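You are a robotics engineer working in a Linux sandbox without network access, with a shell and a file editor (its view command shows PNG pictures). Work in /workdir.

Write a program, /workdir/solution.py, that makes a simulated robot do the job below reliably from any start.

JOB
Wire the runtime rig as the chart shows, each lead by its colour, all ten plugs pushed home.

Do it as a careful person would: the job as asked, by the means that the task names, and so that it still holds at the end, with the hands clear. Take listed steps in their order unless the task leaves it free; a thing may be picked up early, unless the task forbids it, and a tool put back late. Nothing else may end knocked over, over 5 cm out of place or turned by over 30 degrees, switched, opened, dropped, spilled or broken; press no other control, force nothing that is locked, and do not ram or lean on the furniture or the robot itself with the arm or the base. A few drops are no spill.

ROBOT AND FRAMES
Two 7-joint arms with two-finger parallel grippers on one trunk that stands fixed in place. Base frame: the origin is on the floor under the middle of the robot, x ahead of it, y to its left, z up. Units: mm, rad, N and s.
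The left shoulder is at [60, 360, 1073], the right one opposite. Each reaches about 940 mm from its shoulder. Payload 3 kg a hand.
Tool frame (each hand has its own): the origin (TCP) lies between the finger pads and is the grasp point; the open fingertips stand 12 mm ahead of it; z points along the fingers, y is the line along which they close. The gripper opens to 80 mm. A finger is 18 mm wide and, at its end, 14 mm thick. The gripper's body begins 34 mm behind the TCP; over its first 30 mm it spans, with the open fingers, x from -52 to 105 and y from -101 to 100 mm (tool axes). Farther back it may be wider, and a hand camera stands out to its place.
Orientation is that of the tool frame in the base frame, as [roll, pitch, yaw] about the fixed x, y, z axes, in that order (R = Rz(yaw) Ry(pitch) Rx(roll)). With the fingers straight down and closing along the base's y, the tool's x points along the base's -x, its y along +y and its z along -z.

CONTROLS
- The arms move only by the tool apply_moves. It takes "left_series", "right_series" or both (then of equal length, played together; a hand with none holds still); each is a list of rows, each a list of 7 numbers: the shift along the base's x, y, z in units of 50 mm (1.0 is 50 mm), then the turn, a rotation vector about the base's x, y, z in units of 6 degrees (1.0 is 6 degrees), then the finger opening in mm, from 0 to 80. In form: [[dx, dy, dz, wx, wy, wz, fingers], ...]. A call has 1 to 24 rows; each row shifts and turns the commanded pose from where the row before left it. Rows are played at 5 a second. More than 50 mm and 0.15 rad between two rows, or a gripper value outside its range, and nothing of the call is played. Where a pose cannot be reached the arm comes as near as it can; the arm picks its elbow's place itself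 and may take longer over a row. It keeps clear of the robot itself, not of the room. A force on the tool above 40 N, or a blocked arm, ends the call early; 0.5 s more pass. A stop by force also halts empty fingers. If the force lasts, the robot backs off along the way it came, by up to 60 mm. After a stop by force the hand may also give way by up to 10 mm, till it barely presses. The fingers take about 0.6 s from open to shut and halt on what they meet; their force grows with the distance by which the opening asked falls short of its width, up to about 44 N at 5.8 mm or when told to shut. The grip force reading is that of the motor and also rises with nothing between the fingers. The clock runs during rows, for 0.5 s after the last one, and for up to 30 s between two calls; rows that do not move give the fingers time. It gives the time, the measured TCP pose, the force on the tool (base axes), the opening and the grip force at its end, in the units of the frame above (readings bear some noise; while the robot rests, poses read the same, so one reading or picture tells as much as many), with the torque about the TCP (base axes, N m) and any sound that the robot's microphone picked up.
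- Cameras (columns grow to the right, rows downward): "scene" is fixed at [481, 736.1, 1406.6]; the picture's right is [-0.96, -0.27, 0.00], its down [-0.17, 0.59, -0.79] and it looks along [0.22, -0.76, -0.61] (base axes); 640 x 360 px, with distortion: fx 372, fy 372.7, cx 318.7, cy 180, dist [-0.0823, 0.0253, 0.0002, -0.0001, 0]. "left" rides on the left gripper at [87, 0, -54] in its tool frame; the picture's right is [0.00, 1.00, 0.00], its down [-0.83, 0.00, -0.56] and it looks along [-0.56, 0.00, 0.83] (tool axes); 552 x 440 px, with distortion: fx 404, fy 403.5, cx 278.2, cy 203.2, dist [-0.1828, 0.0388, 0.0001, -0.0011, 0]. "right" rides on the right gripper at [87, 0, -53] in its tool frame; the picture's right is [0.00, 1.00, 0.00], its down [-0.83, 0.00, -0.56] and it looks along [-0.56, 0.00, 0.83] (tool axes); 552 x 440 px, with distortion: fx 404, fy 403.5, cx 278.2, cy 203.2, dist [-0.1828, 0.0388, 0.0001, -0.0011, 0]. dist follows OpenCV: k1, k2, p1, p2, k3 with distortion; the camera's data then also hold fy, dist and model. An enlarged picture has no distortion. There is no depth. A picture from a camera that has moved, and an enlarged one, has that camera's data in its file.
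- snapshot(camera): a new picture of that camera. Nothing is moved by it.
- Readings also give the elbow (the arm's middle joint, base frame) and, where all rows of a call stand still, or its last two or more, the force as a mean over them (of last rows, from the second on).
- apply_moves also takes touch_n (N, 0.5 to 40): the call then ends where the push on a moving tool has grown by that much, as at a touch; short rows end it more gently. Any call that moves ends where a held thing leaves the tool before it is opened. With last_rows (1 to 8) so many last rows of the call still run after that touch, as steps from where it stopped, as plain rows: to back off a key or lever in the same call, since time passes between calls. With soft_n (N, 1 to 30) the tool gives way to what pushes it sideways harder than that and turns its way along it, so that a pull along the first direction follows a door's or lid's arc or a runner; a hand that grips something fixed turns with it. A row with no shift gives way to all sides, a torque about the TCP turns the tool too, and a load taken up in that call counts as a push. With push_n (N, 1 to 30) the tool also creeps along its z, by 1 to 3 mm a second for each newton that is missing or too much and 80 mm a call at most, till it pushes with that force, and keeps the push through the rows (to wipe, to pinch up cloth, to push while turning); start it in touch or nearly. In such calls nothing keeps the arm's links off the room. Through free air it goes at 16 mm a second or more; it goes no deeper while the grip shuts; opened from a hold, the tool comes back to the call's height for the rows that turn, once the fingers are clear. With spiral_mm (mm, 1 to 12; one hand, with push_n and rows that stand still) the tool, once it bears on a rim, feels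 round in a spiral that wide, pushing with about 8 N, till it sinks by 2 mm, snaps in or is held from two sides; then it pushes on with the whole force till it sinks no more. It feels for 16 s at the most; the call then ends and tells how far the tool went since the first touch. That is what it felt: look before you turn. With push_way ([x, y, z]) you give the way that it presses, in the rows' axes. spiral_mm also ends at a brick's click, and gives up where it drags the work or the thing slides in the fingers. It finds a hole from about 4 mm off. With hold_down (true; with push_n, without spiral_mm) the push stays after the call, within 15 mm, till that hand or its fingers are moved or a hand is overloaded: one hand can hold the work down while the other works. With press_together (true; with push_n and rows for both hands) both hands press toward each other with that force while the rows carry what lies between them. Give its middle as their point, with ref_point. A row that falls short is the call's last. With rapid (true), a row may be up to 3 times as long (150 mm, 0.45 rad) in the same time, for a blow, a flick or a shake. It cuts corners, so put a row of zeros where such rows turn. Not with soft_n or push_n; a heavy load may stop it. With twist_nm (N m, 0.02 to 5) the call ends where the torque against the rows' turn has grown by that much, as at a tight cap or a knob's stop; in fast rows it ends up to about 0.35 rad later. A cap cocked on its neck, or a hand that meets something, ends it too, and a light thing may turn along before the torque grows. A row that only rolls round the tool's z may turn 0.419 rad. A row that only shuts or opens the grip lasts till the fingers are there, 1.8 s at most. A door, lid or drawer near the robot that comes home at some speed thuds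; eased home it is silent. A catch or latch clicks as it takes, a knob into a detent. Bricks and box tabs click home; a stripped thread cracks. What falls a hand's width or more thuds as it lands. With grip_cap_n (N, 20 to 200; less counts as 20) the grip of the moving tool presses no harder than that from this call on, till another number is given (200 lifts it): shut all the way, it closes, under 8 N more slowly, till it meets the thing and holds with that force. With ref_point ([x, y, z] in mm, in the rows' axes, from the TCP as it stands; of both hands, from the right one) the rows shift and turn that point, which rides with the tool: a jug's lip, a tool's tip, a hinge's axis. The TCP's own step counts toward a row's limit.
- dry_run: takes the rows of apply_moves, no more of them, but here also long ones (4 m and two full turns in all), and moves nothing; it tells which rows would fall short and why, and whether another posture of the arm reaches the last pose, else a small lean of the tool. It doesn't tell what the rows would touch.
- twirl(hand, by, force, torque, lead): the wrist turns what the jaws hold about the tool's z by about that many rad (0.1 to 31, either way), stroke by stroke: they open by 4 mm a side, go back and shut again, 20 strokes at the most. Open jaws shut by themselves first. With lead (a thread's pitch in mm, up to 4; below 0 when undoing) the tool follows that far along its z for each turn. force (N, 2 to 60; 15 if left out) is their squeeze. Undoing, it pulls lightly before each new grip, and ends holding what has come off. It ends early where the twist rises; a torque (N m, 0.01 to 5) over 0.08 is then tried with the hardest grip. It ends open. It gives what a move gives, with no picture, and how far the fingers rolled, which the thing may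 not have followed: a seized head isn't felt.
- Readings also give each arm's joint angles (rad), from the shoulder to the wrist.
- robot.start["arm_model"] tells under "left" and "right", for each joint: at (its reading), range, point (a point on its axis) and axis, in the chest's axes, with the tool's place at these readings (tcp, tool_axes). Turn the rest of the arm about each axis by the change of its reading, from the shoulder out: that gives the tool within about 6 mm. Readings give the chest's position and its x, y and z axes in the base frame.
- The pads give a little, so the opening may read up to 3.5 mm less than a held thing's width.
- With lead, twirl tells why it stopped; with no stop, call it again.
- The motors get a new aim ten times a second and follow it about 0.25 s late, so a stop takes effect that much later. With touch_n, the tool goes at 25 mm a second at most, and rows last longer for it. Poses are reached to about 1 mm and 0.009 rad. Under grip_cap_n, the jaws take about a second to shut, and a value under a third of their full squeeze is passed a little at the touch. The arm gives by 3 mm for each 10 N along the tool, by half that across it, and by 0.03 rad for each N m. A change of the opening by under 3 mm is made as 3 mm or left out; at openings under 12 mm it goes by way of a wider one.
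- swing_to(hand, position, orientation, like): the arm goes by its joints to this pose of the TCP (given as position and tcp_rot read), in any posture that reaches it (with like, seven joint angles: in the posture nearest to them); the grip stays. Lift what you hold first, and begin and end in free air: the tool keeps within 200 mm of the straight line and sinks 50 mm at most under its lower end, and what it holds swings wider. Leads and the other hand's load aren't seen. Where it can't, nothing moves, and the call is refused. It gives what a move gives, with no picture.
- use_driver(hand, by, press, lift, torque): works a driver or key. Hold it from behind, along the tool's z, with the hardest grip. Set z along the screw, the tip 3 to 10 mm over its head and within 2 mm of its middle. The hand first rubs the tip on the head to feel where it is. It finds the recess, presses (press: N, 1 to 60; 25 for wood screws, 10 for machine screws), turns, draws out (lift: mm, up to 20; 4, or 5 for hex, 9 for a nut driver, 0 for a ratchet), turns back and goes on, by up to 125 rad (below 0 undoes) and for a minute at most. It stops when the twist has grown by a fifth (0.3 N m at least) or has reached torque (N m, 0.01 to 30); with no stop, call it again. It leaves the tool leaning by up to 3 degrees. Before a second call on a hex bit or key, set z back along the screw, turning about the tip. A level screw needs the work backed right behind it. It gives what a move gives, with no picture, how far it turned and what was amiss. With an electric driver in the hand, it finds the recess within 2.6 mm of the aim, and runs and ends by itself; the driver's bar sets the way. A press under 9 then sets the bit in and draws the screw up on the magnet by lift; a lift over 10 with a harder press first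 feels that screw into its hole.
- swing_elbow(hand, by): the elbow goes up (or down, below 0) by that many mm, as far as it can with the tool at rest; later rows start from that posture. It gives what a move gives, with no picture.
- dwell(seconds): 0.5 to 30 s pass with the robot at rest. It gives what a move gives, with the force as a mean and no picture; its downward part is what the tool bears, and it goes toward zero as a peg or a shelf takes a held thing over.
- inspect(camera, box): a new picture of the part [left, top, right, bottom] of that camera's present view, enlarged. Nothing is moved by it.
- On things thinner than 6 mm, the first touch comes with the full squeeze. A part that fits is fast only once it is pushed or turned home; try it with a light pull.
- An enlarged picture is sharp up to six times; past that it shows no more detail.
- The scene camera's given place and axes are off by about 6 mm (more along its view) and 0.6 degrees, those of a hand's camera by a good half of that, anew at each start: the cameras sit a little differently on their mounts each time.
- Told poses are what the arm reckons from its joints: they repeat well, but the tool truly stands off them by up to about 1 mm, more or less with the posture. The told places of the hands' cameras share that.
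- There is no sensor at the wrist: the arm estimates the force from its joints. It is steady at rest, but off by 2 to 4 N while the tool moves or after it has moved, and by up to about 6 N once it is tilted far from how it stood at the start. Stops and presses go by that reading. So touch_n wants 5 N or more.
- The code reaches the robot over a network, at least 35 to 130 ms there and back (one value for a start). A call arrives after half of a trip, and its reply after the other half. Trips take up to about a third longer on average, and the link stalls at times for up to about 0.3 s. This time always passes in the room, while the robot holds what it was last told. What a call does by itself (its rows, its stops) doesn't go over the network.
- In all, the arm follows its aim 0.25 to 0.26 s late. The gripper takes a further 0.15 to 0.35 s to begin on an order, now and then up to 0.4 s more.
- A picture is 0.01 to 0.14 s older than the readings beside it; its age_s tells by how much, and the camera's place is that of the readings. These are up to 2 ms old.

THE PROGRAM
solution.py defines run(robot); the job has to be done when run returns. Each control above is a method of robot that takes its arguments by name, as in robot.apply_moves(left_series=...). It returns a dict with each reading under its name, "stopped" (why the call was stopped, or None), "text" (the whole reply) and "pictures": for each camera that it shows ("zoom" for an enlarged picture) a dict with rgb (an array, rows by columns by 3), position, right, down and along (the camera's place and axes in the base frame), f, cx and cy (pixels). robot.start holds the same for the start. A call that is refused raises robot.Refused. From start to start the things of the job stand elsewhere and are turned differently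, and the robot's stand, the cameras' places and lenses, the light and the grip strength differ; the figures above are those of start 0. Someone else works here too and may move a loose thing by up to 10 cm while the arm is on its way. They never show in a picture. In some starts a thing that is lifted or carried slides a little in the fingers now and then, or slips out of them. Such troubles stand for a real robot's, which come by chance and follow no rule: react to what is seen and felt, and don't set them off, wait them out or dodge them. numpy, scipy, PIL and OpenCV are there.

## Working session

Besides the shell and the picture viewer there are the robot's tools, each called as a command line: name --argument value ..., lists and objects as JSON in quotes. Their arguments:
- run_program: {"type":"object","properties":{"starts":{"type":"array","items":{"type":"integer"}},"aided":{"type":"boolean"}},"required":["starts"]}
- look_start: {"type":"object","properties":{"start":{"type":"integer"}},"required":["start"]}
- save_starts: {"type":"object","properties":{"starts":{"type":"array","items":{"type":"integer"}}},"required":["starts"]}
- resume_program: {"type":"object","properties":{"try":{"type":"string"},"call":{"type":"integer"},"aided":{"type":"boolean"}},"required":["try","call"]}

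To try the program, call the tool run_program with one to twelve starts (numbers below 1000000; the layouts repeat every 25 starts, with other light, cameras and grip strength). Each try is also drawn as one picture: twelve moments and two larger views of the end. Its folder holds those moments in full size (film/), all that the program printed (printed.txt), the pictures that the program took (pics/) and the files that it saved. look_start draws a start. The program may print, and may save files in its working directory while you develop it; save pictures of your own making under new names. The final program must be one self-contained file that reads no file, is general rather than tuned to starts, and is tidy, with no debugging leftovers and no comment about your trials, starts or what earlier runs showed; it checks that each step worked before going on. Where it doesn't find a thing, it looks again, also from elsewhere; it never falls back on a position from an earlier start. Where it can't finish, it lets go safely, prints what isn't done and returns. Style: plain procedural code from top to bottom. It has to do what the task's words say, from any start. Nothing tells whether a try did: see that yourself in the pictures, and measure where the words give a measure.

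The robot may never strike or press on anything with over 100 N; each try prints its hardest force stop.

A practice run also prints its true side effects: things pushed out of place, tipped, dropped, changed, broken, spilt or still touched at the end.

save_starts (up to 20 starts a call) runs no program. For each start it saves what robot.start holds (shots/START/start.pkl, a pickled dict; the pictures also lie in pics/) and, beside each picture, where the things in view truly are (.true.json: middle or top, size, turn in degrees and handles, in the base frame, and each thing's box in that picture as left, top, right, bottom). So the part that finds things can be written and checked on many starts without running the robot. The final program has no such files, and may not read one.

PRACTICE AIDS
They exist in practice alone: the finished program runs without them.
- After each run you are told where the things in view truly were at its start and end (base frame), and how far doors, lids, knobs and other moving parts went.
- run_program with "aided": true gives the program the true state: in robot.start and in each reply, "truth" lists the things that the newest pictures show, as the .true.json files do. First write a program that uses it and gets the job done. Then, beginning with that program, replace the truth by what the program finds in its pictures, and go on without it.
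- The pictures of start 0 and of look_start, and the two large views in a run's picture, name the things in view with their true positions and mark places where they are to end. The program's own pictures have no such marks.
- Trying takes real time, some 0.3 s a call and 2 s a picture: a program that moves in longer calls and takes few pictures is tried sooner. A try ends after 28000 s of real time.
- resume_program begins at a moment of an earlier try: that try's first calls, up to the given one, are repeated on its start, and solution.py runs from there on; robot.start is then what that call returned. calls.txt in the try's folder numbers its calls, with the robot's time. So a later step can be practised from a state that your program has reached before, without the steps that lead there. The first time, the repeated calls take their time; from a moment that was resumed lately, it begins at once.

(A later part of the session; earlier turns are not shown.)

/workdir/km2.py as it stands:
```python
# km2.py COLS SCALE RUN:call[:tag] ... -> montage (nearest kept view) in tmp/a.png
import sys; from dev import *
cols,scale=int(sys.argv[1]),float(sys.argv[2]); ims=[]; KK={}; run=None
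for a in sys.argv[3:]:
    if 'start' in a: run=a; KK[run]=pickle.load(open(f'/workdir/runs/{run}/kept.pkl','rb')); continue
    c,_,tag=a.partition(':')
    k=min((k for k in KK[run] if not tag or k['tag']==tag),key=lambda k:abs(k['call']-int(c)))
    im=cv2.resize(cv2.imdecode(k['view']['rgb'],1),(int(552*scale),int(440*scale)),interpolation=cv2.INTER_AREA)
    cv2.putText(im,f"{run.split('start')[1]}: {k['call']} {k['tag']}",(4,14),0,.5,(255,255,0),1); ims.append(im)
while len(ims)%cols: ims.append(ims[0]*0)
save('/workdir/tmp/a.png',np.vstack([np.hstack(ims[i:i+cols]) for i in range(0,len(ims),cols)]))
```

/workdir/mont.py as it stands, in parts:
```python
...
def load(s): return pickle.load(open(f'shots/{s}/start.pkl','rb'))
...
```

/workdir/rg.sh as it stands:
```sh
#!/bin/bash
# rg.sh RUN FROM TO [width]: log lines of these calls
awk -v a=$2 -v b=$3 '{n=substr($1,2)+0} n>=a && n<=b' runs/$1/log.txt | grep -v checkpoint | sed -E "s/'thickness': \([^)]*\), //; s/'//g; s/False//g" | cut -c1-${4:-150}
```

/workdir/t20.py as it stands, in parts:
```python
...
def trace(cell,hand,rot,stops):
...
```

View /workdir/tmp/a.png

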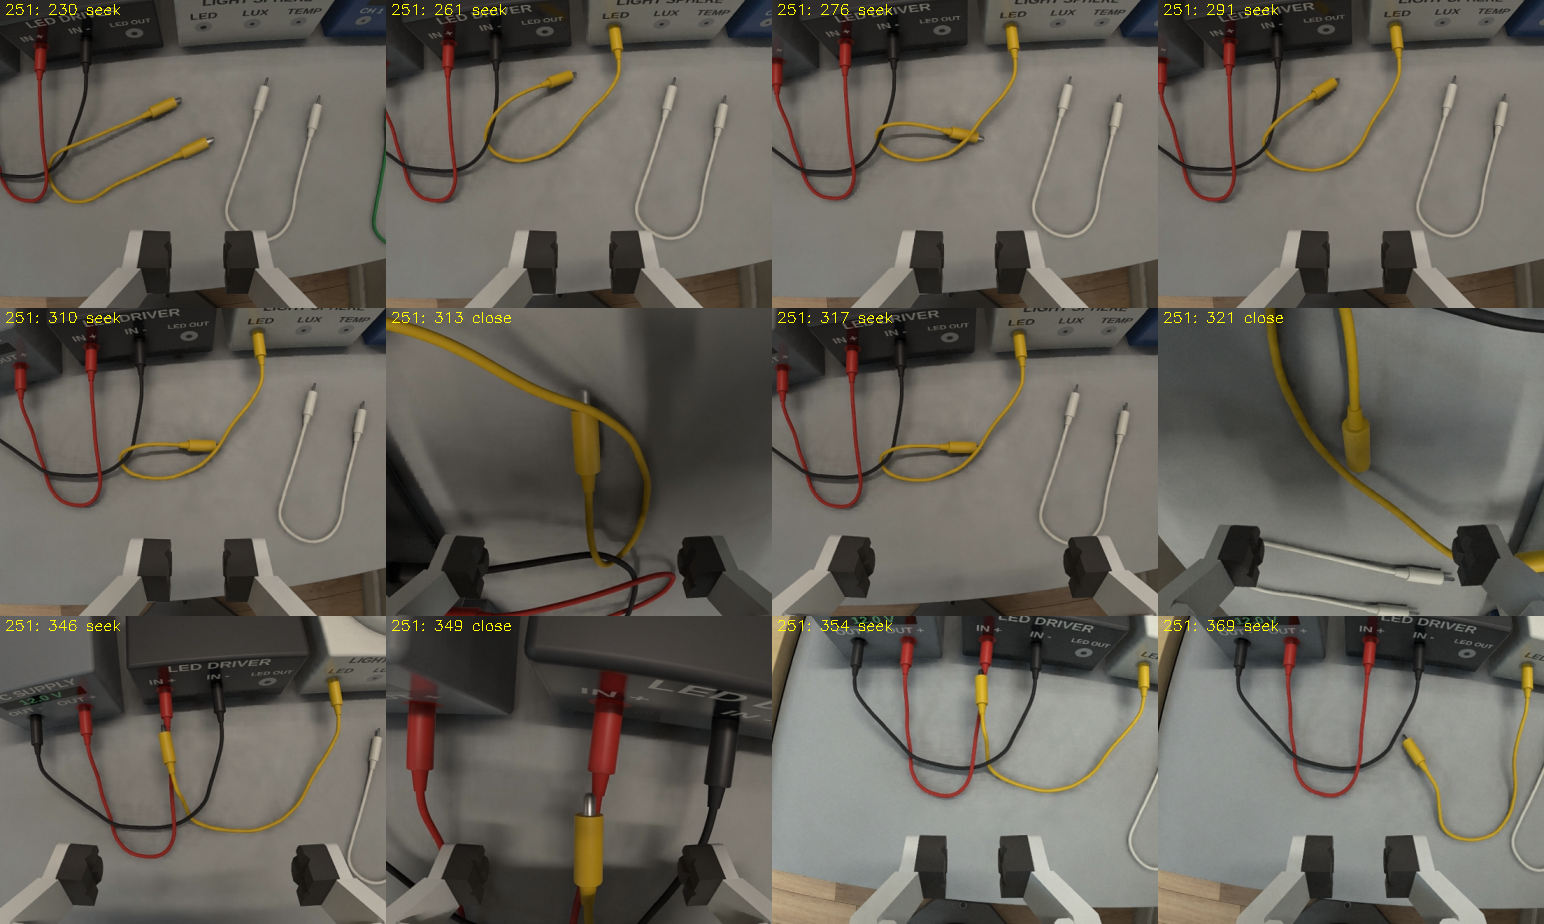

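run_program --starts '[252,253,254,256,260,261,263,264,269,270,271,283]'

```text
start 252: the program ran to its end; ended at 1039 s after 795 calls; force stops 0; side effects: none; picture: runs/032_start252/film.png
truly, at the start (base frame, mm): black lead middle [634.0, 113.0, 745.0]; black plug middle [732.0, 156.0, 746.0], turned -86.0 degrees; black plug middle [731.0, 90.0, 746.0], turned -83.0 degrees; red lead middle [526.0, 191.0, 742.0]; red plug middle [618.0, 240.0, 746.0], turned -81.0 degrees; red plug middle [628.0, 175.0, 746.0], turned -81.0 degrees; yellow lead middle [573.0, 54.0, 744.0]; yellow plug middle [670.0, 32.0, 747.0], turned -124.0 degrees; yellow plug middle [644.0, -16.0, 746.0], turned -115.0 degrees; green lead middle [600.0, -235.0, 743.0]; green plug middle [699.0, -207.0, 746.0], turned -93.0 degrees; green plug middle [695.0, -273.0, 746.0], turned -93.0 degrees; white lead middle [585.0, -119.0, 743.0]; white plug middle [686.0, -103.0, 746.0], turned -100.0 degrees; white plug middle [675.0, -168.0, 746.0], turned -100.0 degrees; bench supply middle [857.0, 291.0, 795.0], turned -82.0 degrees
truly, at the end (base frame, mm): black lead middle [680.0, 199.0, 770.0]; black plug middle [756.0, 303.0, 782.0], turned -80.0 degrees; black plug middle [778.0, 118.0, 782.0], turned -90.0 degrees; red lead middle [676.0, 199.0, 765.0]; red plug middle [764.0, 248.0, 782.0], turned -82.0 degrees; red plug middle [778.0, 172.0, 782.0], turned -90.0 degrees; yellow lead middle [667.0, 75.0, 762.0]; yellow plug middle [774.0, 64.0, 781.0], turned -90.0 degrees; yellow plug middle [728.0, 22.0, 782.0], turned -106.0 degrees; green lead middle [652.0, -95.0, 767.0]; green plug middle [715.0, -30.0, 782.0], turned -107.0 degrees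; green plug middle [764.0, -165.0, 782.0], turned -113.0 degrees; white lead middle [635.0, -128.0, 763.0]; white plug middle [698.0, -82.0, 782.0], turned -106.0 degrees; white plug middle [741.0, -216.0, 782.0], turned -113.0 degrees; bench supply middle [857.0, 291.0, 795.0], turned -82.0 degrees
Not sure: a plug on the logger did not look fully home.

start 253: the program ran to its end; ended at 600 s after 501 calls; force stops 0; side effects: none; picture: runs/032_start253/film.png
truly, at the start (base frame, mm): black lead middle [475.0, 88.0, 743.0]; black plug middle [578.0, 105.0, 746.0], turned -99.0 degrees; black plug middle [567.0, 40.0, 746.0], turned -99.0 degrees; red lead middle [484.0, 208.0, 743.0]; red plug middle [588.0, 210.0, 746.0], turned -107.0 degrees; red plug middle [568.0, 147.0, 746.0], turned -107.0 degrees; yellow lead middle [456.0, -81.0, 744.0]; yellow plug middle [538.0, -23.0, 746.0], turned -71.0 degrees; yellow plug middle [555.0, -78.0, 747.0], turned -72.0 degrees; green lead middle [456.0, -277.0, 743.0]; green plug middle [558.0, -286.0, 746.0], turned -114.0 degrees; green plug middle [532.0, -346.0, 746.0], turned -113.0 degrees; white lead middle [474.0, -138.0, 744.0]; white plug middle [573.0, -159.0, 746.0], turned -120.0 degrees; white plug middle [545.0, -211.0, 746.0], turned -119.0 degrees; bench supply middle [775.0, 183.0, 795.0], turned -90.0 degrees
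truly, at the end (base frame, mm): black lead middle [594.0, 113.0, 768.0]; black plug middle [678.0, 211.0, 782.0], turned -90.0 degrees; black plug middle [679.0, 18.0, 782.0], turned -91.0 degrees; red lead middle [581.0, 113.0, 764.0]; red plug middle [677.0, 155.0, 782.0], turned -90.0 degrees; red plug middle [678.0, 71.0, 782.0], turned -90.0 degrees; yellow lead middle [582.0, -75.0, 765.0]; yellow plug middle [675.0, -37.0, 782.0], turned -91.0 degrees; yellow plug middle [675.0, -111.0, 782.0], turned -90.0 degrees; green lead middle [585.0, -235.0, 767.0]; green plug middle [677.0, -165.0, 782.0], turned -91.0 degrees; green plug middle [675.0, -307.0, 782.0], turned -89.0 degrees; white lead middle [587.0, -290.0, 765.0]; white plug middle [678.0, -219.0, 782.0], turned -90.0 degrees; white plug middle [677.0, -363.0, 782.0], turned -89.0 degrees; fume fan middle [800.0, 480.0, 845.0], turned 180.0 degrees

start 254: the program ran to its end; ended at 699 s after 558 calls; force stops 0; side effects: none; picture: runs/032_start254/film.png
truly, at the start (base frame, mm): black lead middle [613.0, 57.0, 743.0]; black plug middle [703.0, 109.0, 746.0], turned -78.0 degrees; black plug middle [716.0, 45.0, 746.0], turned -78.0 degrees; red lead middle [632.0, 227.0, 743.0]; red plug middle [733.0, 252.0, 746.0], turned -94.0 degrees; red plug middle [727.0, 186.0, 746.0], turned -94.0 degrees; yellow lead middle [588.0, -103.0, 743.0]; yellow plug middle [676.0, -54.0, 746.0], turned -80.0 degrees; yellow plug middle [688.0, -119.0, 746.0], turned -80.0 degrees; green lead middle [555.0, -311.0, 743.0]; green plug middle [657.0, -323.0, 746.0], turned -115.0 degrees; green plug middle [629.0, -383.0, 746.0], turned -115.0 degrees; white lead middle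 [644.0, -259.0, 743.0]; white plug middle [738.0, -217.0, 746.0], turned -84.0 degrees; white plug middle [744.0, -283.0, 746.0], turned -84.0 degrees; runtime logger middle [850.0, -332.0, 795.0], turned -90.0 degrees
truly, at the end (base frame, mm): black lead middle [692.0, 115.0, 767.0]; black plug middle [777.0, 211.0, 782.0], turned -90.0 degrees; black plug middle [779.0, 22.0, 782.0], turned -90.0 degrees; red lead middle [683.0, 116.0, 763.0]; red plug middle [778.0, 155.0, 782.0], turned -90.0 degrees; red plug middle [779.0, 76.0, 782.0], turned -90.0 degrees; yellow lead middle [681.0, -72.0, 765.0]; yellow plug middle [775.0, -32.0, 782.0], turned -90.0 degrees; yellow plug middle [774.0, -113.0, 782.0], turned -90.0 degrees; green lead middle [690.0, -251.0, 762.0]; green plug middle [777.0, -167.0, 782.0], turned -90.0 degrees; green plug middle [777.0, -305.0, 782.0], turned -90.0 degrees; white lead middle [692.0, -276.0, 759.0]; white plug middle [776.0, -221.0, 782.0], turned -90.0 degrees; white plug middle [776.0, -360.0, 782.0], turned -91.0 degrees; fume fan rotor middle [900.0, 484.0, 862.0], turned to 0.0 degrees (shut 0.0, open 360.0)
truly, parts that move: fume fan rotor turns from 0 (shut) to 360 (open) degrees: 0 at the start, 0 to 0 on the way, 0 at the end

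start 256: the program ran to its end; ended at 747 s after 568 calls; force stops 0; side effects: none; picture: runs/032_start256/film.png
truly, at the start (base frame, mm): black lead middle [611.0, 108.0, 743.0]; black plug middle [714.0, 121.0, 746.0], turned -102.0 degrees; black plug middle [701.0, 56.0, 746.0], turned -102.0 degrees; red lead middle [572.0, 195.0, 744.0]; red plug middle [674.0, 175.0, 746.0], turned -120.0 degrees; red plug middle [640.0, 116.0, 747.0], turned -120.0 degrees; yellow lead middle [557.0, -43.0, 744.0]; yellow plug middle [647.0, 5.0, 746.0], turned -78.0 degrees; yellow plug middle [655.0, -53.0, 746.0], turned -78.0 degrees; green lead middle [578.0, -308.0, 743.0]; green plug middle [653.0, -238.0, 746.0], turned -65.0 degrees; green plug middle [680.0, -298.0, 746.0], turned -65.0 degrees; white lead middle [630.0, -53.0, 743.0]; white plug middle [723.0, -12.0, 746.0], turned -85.0 degrees; white plug middle [729.0, -78.0, 746.0], turned -84.0 degrees; runtime logger middle [846.0, -287.0, 795.0], turned -90.0 degrees
truly, at the end (base frame, mm): black lead middle [693.0, 165.0, 766.0]; black plug middle [778.0, 261.0, 782.0], turned -90.0 degrees; black plug middle [777.0, 68.0, 782.0], turned -91.0 degrees; red lead middle [681.0, 164.0, 765.0]; red plug middle [777.0, 205.0, 782.0], turned -90.0 degrees; red plug middle [779.0, 122.0, 782.0], turned -90.0 degrees; yellow lead middle [682.0, -26.0, 766.0]; yellow plug middle [775.0, 14.0, 783.0], turned -90.0 degrees; yellow plug middle [776.0, -63.0, 782.0], turned -90.0 degrees; green lead middle [689.0, -182.0, 769.0]; green plug middle [777.0, -117.0, 782.0], turned -90.0 degrees; green plug middle [772.0, -266.0, 782.0], turned -87.0 degrees; white lead middle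 [687.0, -248.0, 764.0]; white plug middle [778.0, -171.0, 782.0], turned -90.0 degrees; white plug middle [776.0, -321.0, 782.0], turned -87.0 degrees; fume fan middle [900.0, 530.0, 845.0], turned 180.0 degrees

start 260: the program ran to its end; ended at 770 s after 600 calls; force stops 0; side effects: none; picture: runs/032_start260/film.png
truly, at the start (base frame, mm): black lead middle [485.0, 182.0, 743.0]; black plug middle [589.0, 185.0, 746.0], turned -107.0 degrees; black plug middle [569.0, 122.0, 746.0], turned -107.0 degrees; red lead middle [489.0, 307.0, 743.0]; red plug middle [593.0, 301.0, 746.0], turned -112.0 degrees; red plug middle [568.0, 239.0, 746.0], turned -112.0 degrees; yellow lead middle [521.0, -8.0, 743.0]; yellow plug middle [613.0, 32.0, 746.0], turned -85.0 degrees; yellow plug middle [618.0, -33.0, 746.0], turned -85.0 degrees; green lead middle [518.0, -179.0, 743.0]; green plug middle [620.0, -192.0, 746.0], turned -116.0 degrees; green plug middle [591.0, -251.0, 746.0], turned -116.0 degrees; white lead middle [446.0, -102.0, 743.0]; white plug middle [540.0, -61.0, 746.0], turned -85.0 degrees; white plug middle [546.0, -126.0, 746.0], turned -87.0 degrees; driver box middle [723.0, 118.0, 788.0], turned -89.0 degrees
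truly, at the end (base frame, mm): black lead middle [594.0, 214.0, 767.0]; black plug middle [678.0, 311.0, 782.0], turned -90.0 degrees; black plug middle [679.0, 118.0, 782.0], turned -90.0 degrees; red lead middle [582.0, 213.0, 763.0]; red plug middle [677.0, 255.0, 782.0], turned -90.0 degrees; red plug middle [679.0, 172.0, 782.0], turned -90.0 degrees; yellow lead middle [581.0, 27.0, 765.0]; yellow plug middle [675.0, 64.0, 782.0], turned -90.0 degrees; yellow plug middle [673.0, -13.0, 782.0], turned -90.0 degrees; green lead middle [586.0, -138.0, 764.0]; green plug middle [677.0, -67.0, 782.0], turned -90.0 degrees; green plug middle [677.0, -203.0, 782.0], turned -90.0 degrees; white lead middle [586.0, -183.0, 762.0]; white plug middle [677.0, -121.0, 782.0], turned -90.0 degrees; white plug middle [677.0, -259.0, 782.0], turned -91.0 degrees; bench supply middle [775.0, 283.0, 795.0], turned -90.0 degrees

start 261: the program ran to its end; ended at 682 s after 578 calls; force stops 0; side effects: none; picture: runs/032_start261/film.png
truly, at the start (base frame, mm): black lead middle [636.0, 125.0, 743.0]; black plug middle [735.0, 162.0, 746.0], turned -84.0 degrees; black plug middle [734.0, 99.0, 746.0], turned -87.0 degrees; red lead middle [559.0, 343.0, 743.0]; red plug middle [660.0, 320.0, 746.0], turned -121.0 degrees; red plug middle [626.0, 263.0, 746.0], turned -121.0 degrees; yellow lead middle [603.0, 49.0, 743.0]; yellow plug middle [700.0, 45.0, 746.0], turned -111.0 degrees; yellow plug middle [687.0, -9.0, 746.0], turned -109.0 degrees; green lead middle [534.0, -152.0, 743.0]; green plug middle [625.0, -104.0, 746.0], turned -81.0 degrees; green plug middle [636.0, -169.0, 746.0], turned -81.0 degrees; white lead middle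 [634.0, -100.0, 743.0]; white plug middle [732.0, -69.0, 746.0], turned -91.0 degrees; white plug middle [730.0, -135.0, 746.0], turned -91.0 degrees; runtime logger middle [816.0, -233.0, 795.0], turned -89.0 degrees
truly, at the end (base frame, mm): black lead middle [685.0, 204.0, 770.0]; black plug middle [759.0, 307.0, 782.0], turned -90.0 degrees; black plug middle [779.0, 118.0, 782.0], turned -90.0 degrees; red lead middle [674.0, 205.0, 762.0]; red plug middle [759.0, 252.0, 782.0], turned -90.0 degrees; red plug middle [778.0, 172.0, 782.0], turned -90.0 degrees; yellow lead middle [682.0, 27.0, 764.0]; yellow plug middle [776.0, 64.0, 782.0], turned -90.0 degrees; yellow plug middle [774.0, -13.0, 782.0], turned -90.0 degrees; green lead middle [685.0, -135.0, 766.0]; green plug middle [776.0, -67.0, 782.0], turned -90.0 degrees; green plug middle [778.0, -204.0, 782.0], turned -90.0 degrees; white lead middle [685.0, -191.0, 764.0]; white plug middle [776.0, -121.0, 782.0], turned -90.0 degrees; white plug middle [777.0, -260.0, 782.0], turned -90.0 degrees; bench supply middle [856.0, 279.0, 795.0], turned -90.0 degrees

start 263: the program ran to its end; ended at 675 s after 530 calls; force stops 0; side effects: none; picture: runs/032_start263/film.png
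truly, at the start (base frame, mm): black lead middle [573.0, 101.0, 743.0]; black plug middle [672.0, 133.0, 746.0], turned -91.0 degrees; black plug middle [671.0, 67.0, 746.0], turned -91.0 degrees; red lead middle [504.0, 188.0, 743.0]; red plug middle [589.0, 248.0, 746.0], turned -74.0 degrees; red plug middle [608.0, 184.0, 746.0], turned -74.0 degrees; yellow lead middle [558.0, 6.0, 744.0]; yellow plug middle [657.0, 28.0, 746.0], turned -100.0 degrees; yellow plug middle [645.0, -37.0, 746.0], turned -100.0 degrees; green lead middle [547.0, -272.0, 743.0]; green plug middle [635.0, -219.0, 746.0], turned -78.0 degrees; green plug middle [649.0, -283.0, 746.0], turned -78.0 degrees; white lead middle [452.0, -19.0, 741.0]; white plug middle [554.0, -24.0, 746.0], turned -112.0 degrees; white plug middle [530.0, -86.0, 746.0], turned -112.0 degrees; runtime logger middle [800.0, -282.0, 795.0], turned -90.0 degrees
truly, at the end (base frame, mm): black lead middle [643.0, 164.0, 768.0]; black plug middle [728.0, 260.0, 782.0], turned -90.0 degrees; black plug middle [727.0, 68.0, 782.0], turned -91.0 degrees; red lead middle [632.0, 164.0, 764.0]; red plug middle [728.0, 204.0, 782.0], turned -90.0 degrees; red plug middle [728.0, 122.0, 782.0], turned -90.0 degrees; yellow lead middle [631.0, -29.0, 768.0]; yellow plug middle [725.0, 14.0, 783.0], turned -90.0 degrees; yellow plug middle [721.0, -65.0, 782.0], turned -90.0 degrees; green lead middle [625.0, -182.0, 770.0]; green plug middle [724.0, -119.0, 782.0], turned -89.0 degrees; green plug middle [706.0, -229.0, 782.0], turned -104.0 degrees; white lead middle [614.0, -210.0, 774.0]; white plug middle [723.0, -173.0, 782.0], turned -90.0 degrees; white plug middle [692.0, -283.0, 782.0], turned -104.0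 degrees; fume fan middle [850.0, 530.0, 845.0], turned 180.0 degrees

start 264: the program ran to its end; ended at 592 s after 525 calls; force stops 0; side effects: none; picture: runs/032_start264/film.png
truly, at the start (base frame, mm): black lead middle [615.0, 163.0, 743.0]; black plug middle [707.0, 211.0, 746.0], turned -81.0 degrees; black plug middle [717.0, 146.0, 746.0], turned -81.0 degrees; red lead middle [604.0, 280.0, 743.0]; red plug middle [681.0, 351.0, 746.0], turned -65.0 degrees; red plug middle [708.0, 291.0, 746.0], turned -65.0 degrees; yellow lead middle [580.0, -23.0, 743.0]; yellow plug middle [646.0, 53.0, 746.0], turned -60.0 degrees; yellow plug middle [679.0, -4.0, 746.0], turned -60.0 degrees; green lead middle [608.0, -225.0, 743.0]; green plug middle [709.0, -236.0, 746.0], turned -115.0 degrees; green plug middle [683.0, -298.0, 746.0], turned -116.0 degrees; white lead middle [641.0, -193.0, 744.0]; white plug middle [696.0, -106.0, 746.0], turned -51.0 degrees; white plug middle [736.0, -157.0, 746.0], turned -51.0 degrees; bench supply middle [846.0, 292.0, 795.0], turned -87.0 degrees
truly, at the end (base frame, mm): black lead middle [680.0, 208.0, 768.0]; black plug middle [747.0, 314.0, 782.0], turned -87.0 degrees; black plug middle [779.0, 117.0, 782.0], turned -91.0 degrees; red lead middle [669.0, 204.0, 764.0]; red plug middle [750.0, 258.0, 782.0], turned -87.0 degrees; red plug middle [778.0, 171.0, 782.0], turned -90.0 degrees; yellow lead middle [683.0, 23.0, 762.0]; yellow plug middle [776.0, 62.0, 782.0], turned -89.0 degrees; yellow plug middle [775.0, -13.0, 781.0], turned -90.0 degrees; green lead middle [689.0, -144.0, 764.0]; green plug middle [778.0, -67.0, 782.0], turned -90.0 degrees; green plug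 middle [778.0, -204.0, 782.0], turned -89.0 degrees; white lead middle [690.0, -179.0, 762.0]; white plug middle [778.0, -121.0, 782.0], turned -90.0 degrees; white plug middle [777.0, -260.0, 782.0], turned -90.0 degrees; bench supply middle [846.0, 292.0, 795.0], turned -87.0 degrees

start 269: the program ran to its end; ended at 580 s after 471 calls; force stops 0; side effects: none; picture: runs/032_start269/film.png
truly, at the start (base frame, mm): black lead middle [538.0, 132.0, 744.0]; black plug middle [637.0, 166.0, 746.0], turned -94.0 degrees; black plug middle [633.0, 101.0, 746.0], turned -94.0 degrees; red lead middle [434.0, 123.0, 743.0]; red plug middle [522.0, 180.0, 746.0], turned -76.0 degrees; red plug middle [538.0, 116.0, 746.0], turned -76.0 degrees; yellow lead middle [508.0, 40.0, 743.0]; yellow plug middle [609.0, 28.0, 746.0], turned -116.0 degrees; yellow plug middle [580.0, -31.0, 746.0], turned -116.0 degrees; green lead middle [413.0, -255.0, 742.0]; green plug middle [516.0, -247.0, 746.0], turned -105.0 degrees; green plug middle [499.0, -311.0, 746.0], turned -104.0 degrees; white lead middle [467.0, -81.0, 743.0]; white plug middle [569.0, -93.0, 746.0], turned -116.0 degrees; white plug middle [540.0, -153.0, 746.0], turned -116.0 degrees; runtime logger middle [715.0, -281.0, 795.0], turned -91.0 degrees
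truly, at the end (base frame, mm): black lead middle [593.0, 161.0, 770.0]; black plug middle [678.0, 261.0, 782.0], turned -89.0 degrees; black plug middle [679.0, 68.0, 782.0], turned -91.0 degrees; red lead middle [582.0, 162.0, 764.0]; red plug middle [677.0, 205.0, 782.0], turned -90.0 degrees; red plug middle [679.0, 122.0, 782.0], turned -90.0 degrees; yellow lead middle [582.0, -24.0, 764.0]; yellow plug middle [675.0, 13.0, 782.0], turned -89.0 degrees; yellow plug middle [675.0, -62.0, 782.0], turned -90.0 degrees; green lead middle [585.0, -184.0, 767.0]; green plug middle [677.0, -116.0, 782.0], turned -90.0 degrees; green plug middle [677.0, -254.0, 782.0], turned -91.0 degrees; white lead middle [586.0, -241.0, 765.0]; white plug middle [676.0, -170.0, 782.0], turned -90.0 degrees; white plug middle [678.0, -310.0, 782.0], turned -91.0 degrees; fume fan middle [800.0, 530.0, 845.0], turned 180.0 degrees

start 270: the program ran to its end; ended at 659 s after 552 calls; force stops 1, the hardest at 41 N; side effects: none; picture: runs/032_start270/film.png
truly, at the start (base frame, mm): black lead middle [539.0, 126.0, 744.0]; black plug middle [639.0, 97.0, 746.0], turned -123.0 degrees; black plug middle [601.0, 43.0, 746.0], turned -125.0 degrees; red lead middle [532.0, 204.0, 744.0]; red plug middle [624.0, 253.0, 746.0], turned -81.0 degrees; red plug middle [634.0, 189.0, 746.0], turned -80.0 degrees; yellow lead middle [544.0, -72.0, 743.0]; yellow plug middle [643.0, -49.0, 746.0], turned -96.0 degrees; yellow plug middle [635.0, -115.0, 746.0], turned -96.0 degrees; green lead middle [531.0, -313.0, 743.0]; green plug middle [630.0, -284.0, 746.0], turned -92.0 degrees; green plug middle [628.0, -350.0, 746.0], turned -92.0 degrees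; white lead middle [571.0, -184.0, 743.0]; white plug middle [667.0, -147.0, 746.0], turned -88.0 degrees; white plug middle [669.0, -213.0, 746.0], turned -88.0 degrees; bench supply middle [801.0, 190.0, 795.0], turned -89.0 degrees
truly, at the end (base frame, mm): black lead middle [645.0, 116.0, 772.0]; black plug middle [730.0, 217.0, 782.0], turned -89.0 degrees; black plug middle [729.0, 18.0, 782.0], turned -90.0 degrees; red lead middle [633.0, 117.0, 763.0]; red plug middle [730.0, 161.0, 782.0], turned -90.0 degrees; red plug middle [727.0, 72.0, 782.0], turned -90.0 degrees; yellow lead middle [632.0, -73.0, 764.0]; yellow plug middle [725.0, -35.0, 782.0], turned -91.0 degrees; yellow plug middle [725.0, -113.0, 782.0], turned -90.0 degrees; green lead middle [637.0, -245.0, 769.0]; green plug middle [727.0, -166.0, 782.0], turned -91.0 degrees; green plug middle [727.0, -304.0, 782.0], turned -90.0 degrees; white lead middle [642.0, -268.0, 769.0]; white plug middle [727.0, -221.0, 782.0], turned -90.0 degrees; white plug middle [727.0, -360.0, 782.0], turned -90.0 degrees; scrap tray middle [585.0, 575.0, 773.0], turned -90.0 degrees

start 271: the program ran to its end; ended at 646 s after 540 calls; force stops 0; side effects: none; picture: runs/032_start271/film.png
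truly, at the start (base frame, mm): black lead middle [527.0, 207.0, 743.0]; black plug middle [631.0, 208.0, 746.0], turned -108.0 degrees; black plug middle [610.0, 145.0, 746.0], turned -108.0 degrees; red lead middle [556.0, 349.0, 743.0]; red plug middle [660.0, 356.0, 746.0], turned -105.0 degrees; red plug middle [643.0, 292.0, 746.0], turned -105.0 degrees; yellow lead middle [528.0, -19.0, 743.0]; yellow plug middle [609.0, 41.0, 746.0], turned -73.0 degrees; yellow plug middle [629.0, -22.0, 746.0], turned -73.0 degrees; green lead middle [528.0, -289.0, 743.0]; green plug middle [590.0, -208.0, 746.0], turned -56.0 degrees; green plug middle [627.0, -263.0, 746.0], turned -56.0 degrees; white lead middle [590.0, -97.0, 743.0]; white plug middle [687.0, -62.0, 746.0], turned -89.0 degrees; white plug middle [688.0, -128.0, 746.0], turned -89.0 degrees; runtime logger middle [768.0, -233.0, 795.0], turned -89.0 degrees
truly, at the end (base frame, mm): black lead middle [644.0, 214.0, 767.0]; black plug middle [728.0, 311.0, 782.0], turned -91.0 degrees; black plug middle [728.0, 118.0, 782.0], turned -91.0 degrees; red lead middle [633.0, 214.0, 763.0]; red plug middle [728.0, 255.0, 782.0], turned -90.0 degrees; red plug middle [729.0, 172.0, 782.0], turned -90.0 degrees; yellow lead middle [631.0, 25.0, 764.0]; yellow plug middle [725.0, 64.0, 782.0], turned -90.0 degrees; yellow plug middle [724.0, -13.0, 782.0], turned -90.0 degrees; green lead middle [636.0, -151.0, 767.0]; green plug middle [726.0, -67.0, 782.0], turned -89.0 degrees; green plug middle [721.0, -213.0, 782.0], turned -85.0 degrees; white lead middle [642.0, -175.0, 769.0]; white plug middle [727.0, -121.0, 782.0], turned -91.0 degrees; white plug middle [724.0, -268.0, 782.0], turned -86.0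 degrees; alcohol bottle cap middle [775.0, 665.0, 894.0], turned -80.0 degrees

start 283: the program ran to its end; ended at 858 s after 709 calls; force stops 0; side effects: none; picture: runs/032_start283/film.png
truly, at the start (base frame, mm): black lead middle [471.0, 122.0, 743.0]; black plug middle [558.0, 178.0, 746.0], turned -76.0 degrees; black plug middle [574.0, 114.0, 746.0], turned -76.0 degrees; red lead middle [474.0, 304.0, 743.0]; red plug middle [578.0, 300.0, 746.0], turned -111.0 degrees; red plug middle [554.0, 238.0, 746.0], turned -111.0 degrees; yellow lead middle [514.0, 15.0, 743.0]; yellow plug middle [604.0, 61.0, 746.0], turned -82.0 degrees; yellow plug middle [613.0, -4.0, 746.0], turned -82.0 degrees; green lead middle [470.0, -251.0, 743.0]; green plug middle [543.0, -179.0, 746.0], turned -64.0 degrees; green plug middle [572.0, -239.0, 746.0], turned -64.0 degrees; white lead middle [408.0, 38.0, 741.0]; white plug middle [510.0, 27.0, 746.0], turned -116.0 degrees; white plug middle [482.0, -33.0, 746.0], turned -115.0 degrees; runtime logger middle [750.0, -232.0, 795.0], turned -90.0 degrees
truly, at the end (base frame, mm): black lead middle [593.0, 215.0, 767.0]; black plug middle [678.0, 311.0, 782.0], turned -90.0 degrees; black plug middle [679.0, 121.0, 782.0], turned -90.0 degrees; red lead middle [582.0, 214.0, 763.0]; red plug middle [678.0, 255.0, 782.0], turned -90.0 degrees; red plug middle [678.0, 175.0, 782.0], turned -90.0 degrees; yellow lead middle [582.0, 26.0, 764.0]; yellow plug middle [676.0, 67.0, 782.0], turned -90.0 degrees; yellow plug middle [675.0, -14.0, 782.0], turned -90.0 degrees; green lead middle [589.0, -130.0, 765.0]; green plug middle [677.0, -68.0, 782.0], turned -90.0 degrees; green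 plug middle [678.0, -204.0, 782.0], turned -91.0 degrees; white lead middle [587.0, -191.0, 762.0]; white plug middle [678.0, -122.0, 782.0], turned -89.0 degrees; white plug middle [676.0, -260.0, 782.0], turned -91.0 degrees; bench supply middle [775.0, 283.0, 795.0], turned -90.0 degrees
```

```bash
cd /workdir; python3 ev.py '032*'; python3 - <<'E'
import pickle,numpy as np
for run in ('032_start252','032_start263'):
    C=pickle.load(open(f'runs/{run}/cells.pkl','rb')); last=None
    for c in sorted(C):
        b=np.round(np.r_[C[c]['boxes']['sphere']*[1,1,57.3],C[c]['boxes']['logger']*[1,1,57.3]])
        if last is None or abs(b-last).max()>2: print(run,c,b); last=b
    T=pickle.load(open(f'runs/{run}/trace.pkl','rb'))
E
```

```text
032:252 Sb r r b <b y Ty(240) <y Sg w X(368) w ~X(435) g Tg(517) * Tg(539) * Tg(560) * ~X(581) * Tg(599) * Rg(616) * Rg~(637) * Tg(654) Rg~(694) Sg g 
032:253 r r b b y y w Tw(365) w g Rg(454) g 
032:254 Sb Sb Sb r r b b y y w w g Rg~(449) Tg(464) Tg(499) Tg(514) g 
032:256 Sb r <r b b Sw y y w Tw(345) w Tg(406) <g Tg(462) Tg(477) Tg(493) Sg<# g 
032:260 Sb r r b b y y Sg w w g Tg(468) Tg(494) Tg(529) Tg(550) g 
032:261 Sb Sb Sb r r b Rb(245) Tb(260) <b y y w w Tg(471) <g Tg(530) g 
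032:263 Sb r r b b y y Sg w X(336) w g Tg(437) Tg(452) Sg~X(468) Tg(483) * g 
032:264 Sb r r b b y y Sg w w <g g 
032:269 Sb r r b b y y w w <g g 
032:270 Sb Sb r r @@*pb Tb(244) <b y y w w X(453) g Sg g 
032:271 r r b b y y w w ~X(400) g Tg(473) Tg(488) g 
032:283 r r b b y y w Tw(330) w Tg(395) g Tg(457) Tg(476) Tg(497) Sg# <@@@@@@@@@@@@!X(655) g 
032_start252 17 [ 790.  -68.    0.  790. -233.    0.]
032_start252 539 [ 769.  -51.   -9.  790. -233.    0.]
032_start252 654 [ 733.  -34.  -18.  790. -233.    0.]
032_start252 670 [ 728.  -35.  -16.  790. -233.    0.]
032_start263 14 [ 741. -117.    0.  741. -283.    0.]
032_start263 520 [ 740. -116.    0.  712. -259.  -14.]
```

```bash
cd /workdir; ./rg.sh 032_start263 484 530 170 | grep -v "push\|checkpoint" | head -40; echo; ./rg.sh 032_start252 490 660 190 | grep -v "push\|checkpoint\|down\|shut\|plan " | head -50; python3 - <<'E'
import pickle,numpy as np
np.set_printoptions(precision=0,suppress=True,linewidth=200)
for run,a,b in (('032_start263',487,520),('032_start252',503,524)):
    T=pickle.load(open(f'runs/{run}/trace.pkl','rb'))
    for t in T:
        if a<=t['call']<=b and t['name'] in('apply_moves','swing_to'): print(t['call'],t['name'][:5],np.array(t['right_position']),np.array(t['right_force']),round(t['right_gripper_width'],1),t['stopped'] and t['stopped'][:20])
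E
python3 km2.py 4 0.7 032_start263 487:seek 490:close 497:lifted 501:socket 520:final 032_start252 502:seek 515:dragged 524:seek 537:dragged 545:seek 601:seek 660:seek
```

```text
[487] BOX SEARCH logger []
[489] lettering logger [ 712.7 -258.9 -13.3] 0.82 []
[489] seek green -242 [[678.1, -238.5, -21.3, 82.6]] true []
[489] plan green (logger, CH 1) 0.0 [[678.1, -238.5, -21.3, 82.6]] {tilt: 0.66, back: 26.0, skew: 0.0, opening: 23.5, cost: 3.54, roll: 0.0, hand: right}
[493] close [[676.4, -237.2, -21.6, 92.6], [676.3, -237.2, -21.6, 92.6]] true []
[493] replan {tilt: 0.66, back: 26.0, skew: 0.0, opening: 23.5, cost: 2.77, roll: 0.0, hand: right}
[496] down [ 0.5 -0.7 -0.3] [0.2, -3.4, 0.4] 
[498] shut 9.6 [1.0, -3.8, 0.7] 0.3
[501] foreign 0.0 [np.int32(4)]
[504] foreign 0.0 []
[505] shoulder [ 26.7  0.2 -10.8] true []
[505] socket (logger, CH 1) [ 718.2 -231.7 782. ] [ 711.7 -259.  -13.5] [] force [-0.4, -4.3, -0.4]
[520] left [-0.9, -4.2, -0.2]
[520] PLUGGED green (logger, CH 1) 658.7
[522] lettering logger [ 712.5 -258.7 -13.7] 0.77 []
[522] seated (logger, CH 2) 0.91 0.2 -0.4
[522] seated (logger, CH 1) 0.74 0.2 -1.2
[524] lettering sphere [ 738.2 -118.2  0.5] 0.86 []
[524] seated (sphere, LED) 0.77 -0.2 0.2
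[524] seated (sphere, TEMP) 0.94 1.5 -0.3
[524] seated (sphere, LUX) 0.85 0.7 -0.2
[527] lettering driver [741.8 68.9 -0.2] 0.8 []
[527] seated (driver, IN +) 0.86 1.7 -0.8
[527] seated (driver, IN -) 0.92 2.0 -0.1
[527] seated (driver, LED OUT) 0.77 1.0 -0.8
[529] lettering supply [740.8 233.4  0.3] 0.84 []
[529] seated (supply, OUT +) 0.83 1.0 -0.5
[529] seated (supply, OUT -) 0.94 0.6 -0.5

[494] seek green -128 [] true []
[505] seek green -293 [[747.7, -220.5, -48.1, 78.5]] true []
[505] DRAG green [[747.7, -220.5, -48.1, 78.5]] {tilt: 0.38, back: 107.0, skew: 0.0, opening: 23.5, cost: 13.17, pull: [-28.0, 53.0], hand: right}
[514] dragged [-18.  37.2  4.6] True
[517] MISS
[525] BOX SEARCH sphere []
[528] lettering sphere [770.3 -50.8 -8.4] 0.87 []
[528] seek green -221 [[752.1, -173.5, -12.1, 85.6]] true []
[528] DRAG green [[752.1, -173.5, -12.1, 85.6]] {tilt: 0.0, back: 107.0, skew: 0.0, opening: 23.5, cost: 7.83, pull: [-36.0, -17.0], hand: right}
[536] dragged [-28.7 -16.6  6.5] True
[539] MISS
[546] BOX SEARCH sphere []
[549] lettering sphere [765.7 -49.7 -3.9] 0.49 []
[549] faces {sphere: (([828.8, -76.5, -0.1]), (0.38161345527899704))}
[549] seek green -174 [[743.2, -162.9, -9.2, 86.4]] true []
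[549] DRAG green [[743.2, -162.9, -9.2, 86.4]] {tilt: 0.77, back: 62.0, skew: 0.0, opening: 17.5, cost: 8.55, pull: [-74.0, -31.0], hand: right}
[557] dragged [-73.2 -30.9  4. ] 
[560] MISS
[567] BOX SEARCH sphere []
[570] lettering sphere [765.7 -50.2 -3.8] 0.48 []
[570] faces {sphere: (([828.9, -75.2, -0.1]), (0.37252136669322816))}
[570] seek green -163 [[708.5, -131.5, 8.4, 87.1]] true []
[573] close [[706.9, -132.3, 8.2, 89.4], [706.8, -132.3, 8.4, 89.3]] true []
[573] SWEEP [((16.72123214694945), -12), ((18.592109445606244), -28), ((19.530850130668608), -24)]
[579] not near [-0.3 -1.1 13.1] [-1.5, -1.6, -0.5] None
[581] MISS
[586] BOX SEARCH sphere []
[588] lettering sphere [765.5 -50.1 -4.3] 0.48 []
[588] faces {sphere: (([827.9, -74.9, -0.1]), (0.37201811038489535))}
[588] seek green -132 [[716.1, -124.0, 0.8, 80.8]] true []
[588] DRAG green [[716.1, -124.0, 0.8, 80.8]] {tilt: 0.0, back: 62.0, skew: 3.14, opening: 17.5, cost: 13.5, pull: [-51.0, -32.0], hand: right}
[596] dragged [-50.6 -32.7  4.4] 
[599] MISS
[603] BOX SEARCH sphere []
[605] lettering sphere [765.7 -49.6 -4.2] 0.48 []
[605] faces {sphere: (([828.1, -76. , -0.1]), (0.3726071123451028))}
[605] seek green -124 [[687.7, -124.8, 20.4, 83.9]] true []
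[605] DRAG green [[687.7, -124.8, 20.4, 83.9]] {tilt: 0.77, back: 15.0, skew: 0.0, rise: 0.0, opening: 0.0, pull: [-62.0, 19.0], cost: 8.39, hand: right}
[613] dragged [-36.9 11.9  0.7] True
[616] MISS
[620] BOX SEARCH sphere []
[622] lettering sphere [765.8 -48.6 -4.1] 0.48 []
[622] faces {sphere: (([828.4, -77.2, -0.1]), (0.38265569271611954))}
[622] seek green -125 [[687.0, -87.9, 35.2, 87.9]] true []
[622] DRAG green [[687.0, -87.9, 35.2, 87.9]] {tilt: 0.58, back: 15.0, skew: 0.0, rise: 0.0, opening: 0.0, pull: [-62.0, 19.0], cost: 13.41, hand: right}
[624] SWEEP [((7.327179273439029), -24), ((8.513739524855886), -28), ((9.71404376289245), -32)]
[634] dragged [-52.6 15.7  1.5] True
[637] MISS
[641] BOX SEARCH sphere []
[643] lettering sphere [734.5 -34.2 -17.4] 0.87 []
488 swing [ 591. -280.  951.] [ 0. -3.  0.] 19.7 None
490 apply [ 591. -280.  951.] [-1. -4. -0.] 75.8 None
491 swing [ 642. -256.  894.] [ 0. -5.  0.] 75.8 None
492 swing [ 668. -235.  811.] [-1. -3.  1.] 75.8 None
494 apply [ 666. -233.  806.] [ 1. -5.  2.] 23.4 None
495 apply [ 666. -233.  772.] [ 1. -4.  0.] 23.4 None
496 apply [ 667. -234.  756.] [ 0. -3.  0.] 23.2 None
497 apply [ 666. -233.  756.] [ 1. -4.  1.] 23.4 None
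498 apply [ 666. -233.  756.] [ 1. -4.  1.] 9.6 None
499 apply [ 666. -233.  815.] [ 1. -4. -1.] 9.6 None
502 swing [ 644. -214.  816.] [-0. -4. -0.] 9.6 None
503 apply [ 643. -213.  793.] [-0. -4. -0.] 9.6 None
506 apply [ 676. -222.  793.] [-0. -4.  0.] 9.6 None
507 apply [ 676. -222.  793.] [-1. -4.  0.] 9.6 None
508 apply [ 678. -223.  793.] [ 0. -4. -0.] 9.6 None
509 apply [ 679. -222.  792.] [-0. -4. -0.] 9.6 None
510 apply [ 681. -223.  793.] [-3. -5.  1.] 9.6 None
511 apply [ 682. -223.  793.] [-5. -4.  1.] 9.6 None
512 apply [ 683. -223.  793.] [-8. -3.  1.] 9.6 None
513 apply [ 686. -224.  793.] [-6. -4.  1.] 9.6 None
514 apply [ 687. -224.  793.] [-10.  -3.   0.] 9.6 None
515 apply [ 688. -224.  793.] [-10.  -5.   0.] 9.6 None
516 apply [ 688. -224.  793.] [-13.  -4.   0.] 9.6 None
517 apply [ 689. -224.  793.] [-17.  -4.   0.] 9.6 None
518 apply [ 693. -225.  793.] [-11.  -4.   2.] 9.6 None
519 apply [ 693. -225.  793.] [-0. -4.  1.] 19.5 None
520 apply [ 682. -223.  847.] [-1. -4. -0.] 19.5 None
503 swing [ 620. -278.  969.] [ 3.  2. -2.] 19.5 None
504 swing [ 608. -283.  965.] [-1.  3. -0.] 19.5 None
506 apply [ 608. -283.  965.] [-1.  3. -0.] 23.4 None
507 swing [ 630. -246.  932.] [-0.  1.  0.] 23.4 None
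508 swing [ 681. -158.  811.] [-1.  0. -1.] 23.4 None
509 apply [ 681. -158.  806.] [-1.  1.  2.] 23.4 None
510 apply [ 681. -158.  771.] [-0.  2.  0.] 23.8 None
511 apply [ 680. -158.  756.] [ 0.  1. -1.] 23.4 None
512 apply [ 681. -158.  756.] [-0.  1. -1.] 23.4 None
513 apply [ 681. -158.  756.] [ 0.  1. -1.] 1.3 None
514 apply [ 663. -121.  760.] [ 3. -0.  0.] 1.3 stopped in row 11 (r
516 apply [ 662. -121.  760.] [ 2. -0.  0.] 9.2 None
517 apply [ 658. -121.  814.] [13. -4. -8.] 9.2 None
518 swing [ 634. -184.  925.] [-0.  3. -2.] 20.5 None
519 swing [ 590. -218.  951.] [0. 2. 0.] 20.5 None
521 swing [ 584. -211.  957.] [-0.  3. -1.] 20.5 None
522 swing [ 576. -209.  963.] [-0.  2. -2.] 20.5 None
523 swing [ 568. -210.  965.] [ 1.  3. -2.] 20.5 None
524 swing [ 558. -214.  966.] [-1.  2. -0.] 20.5 None
```

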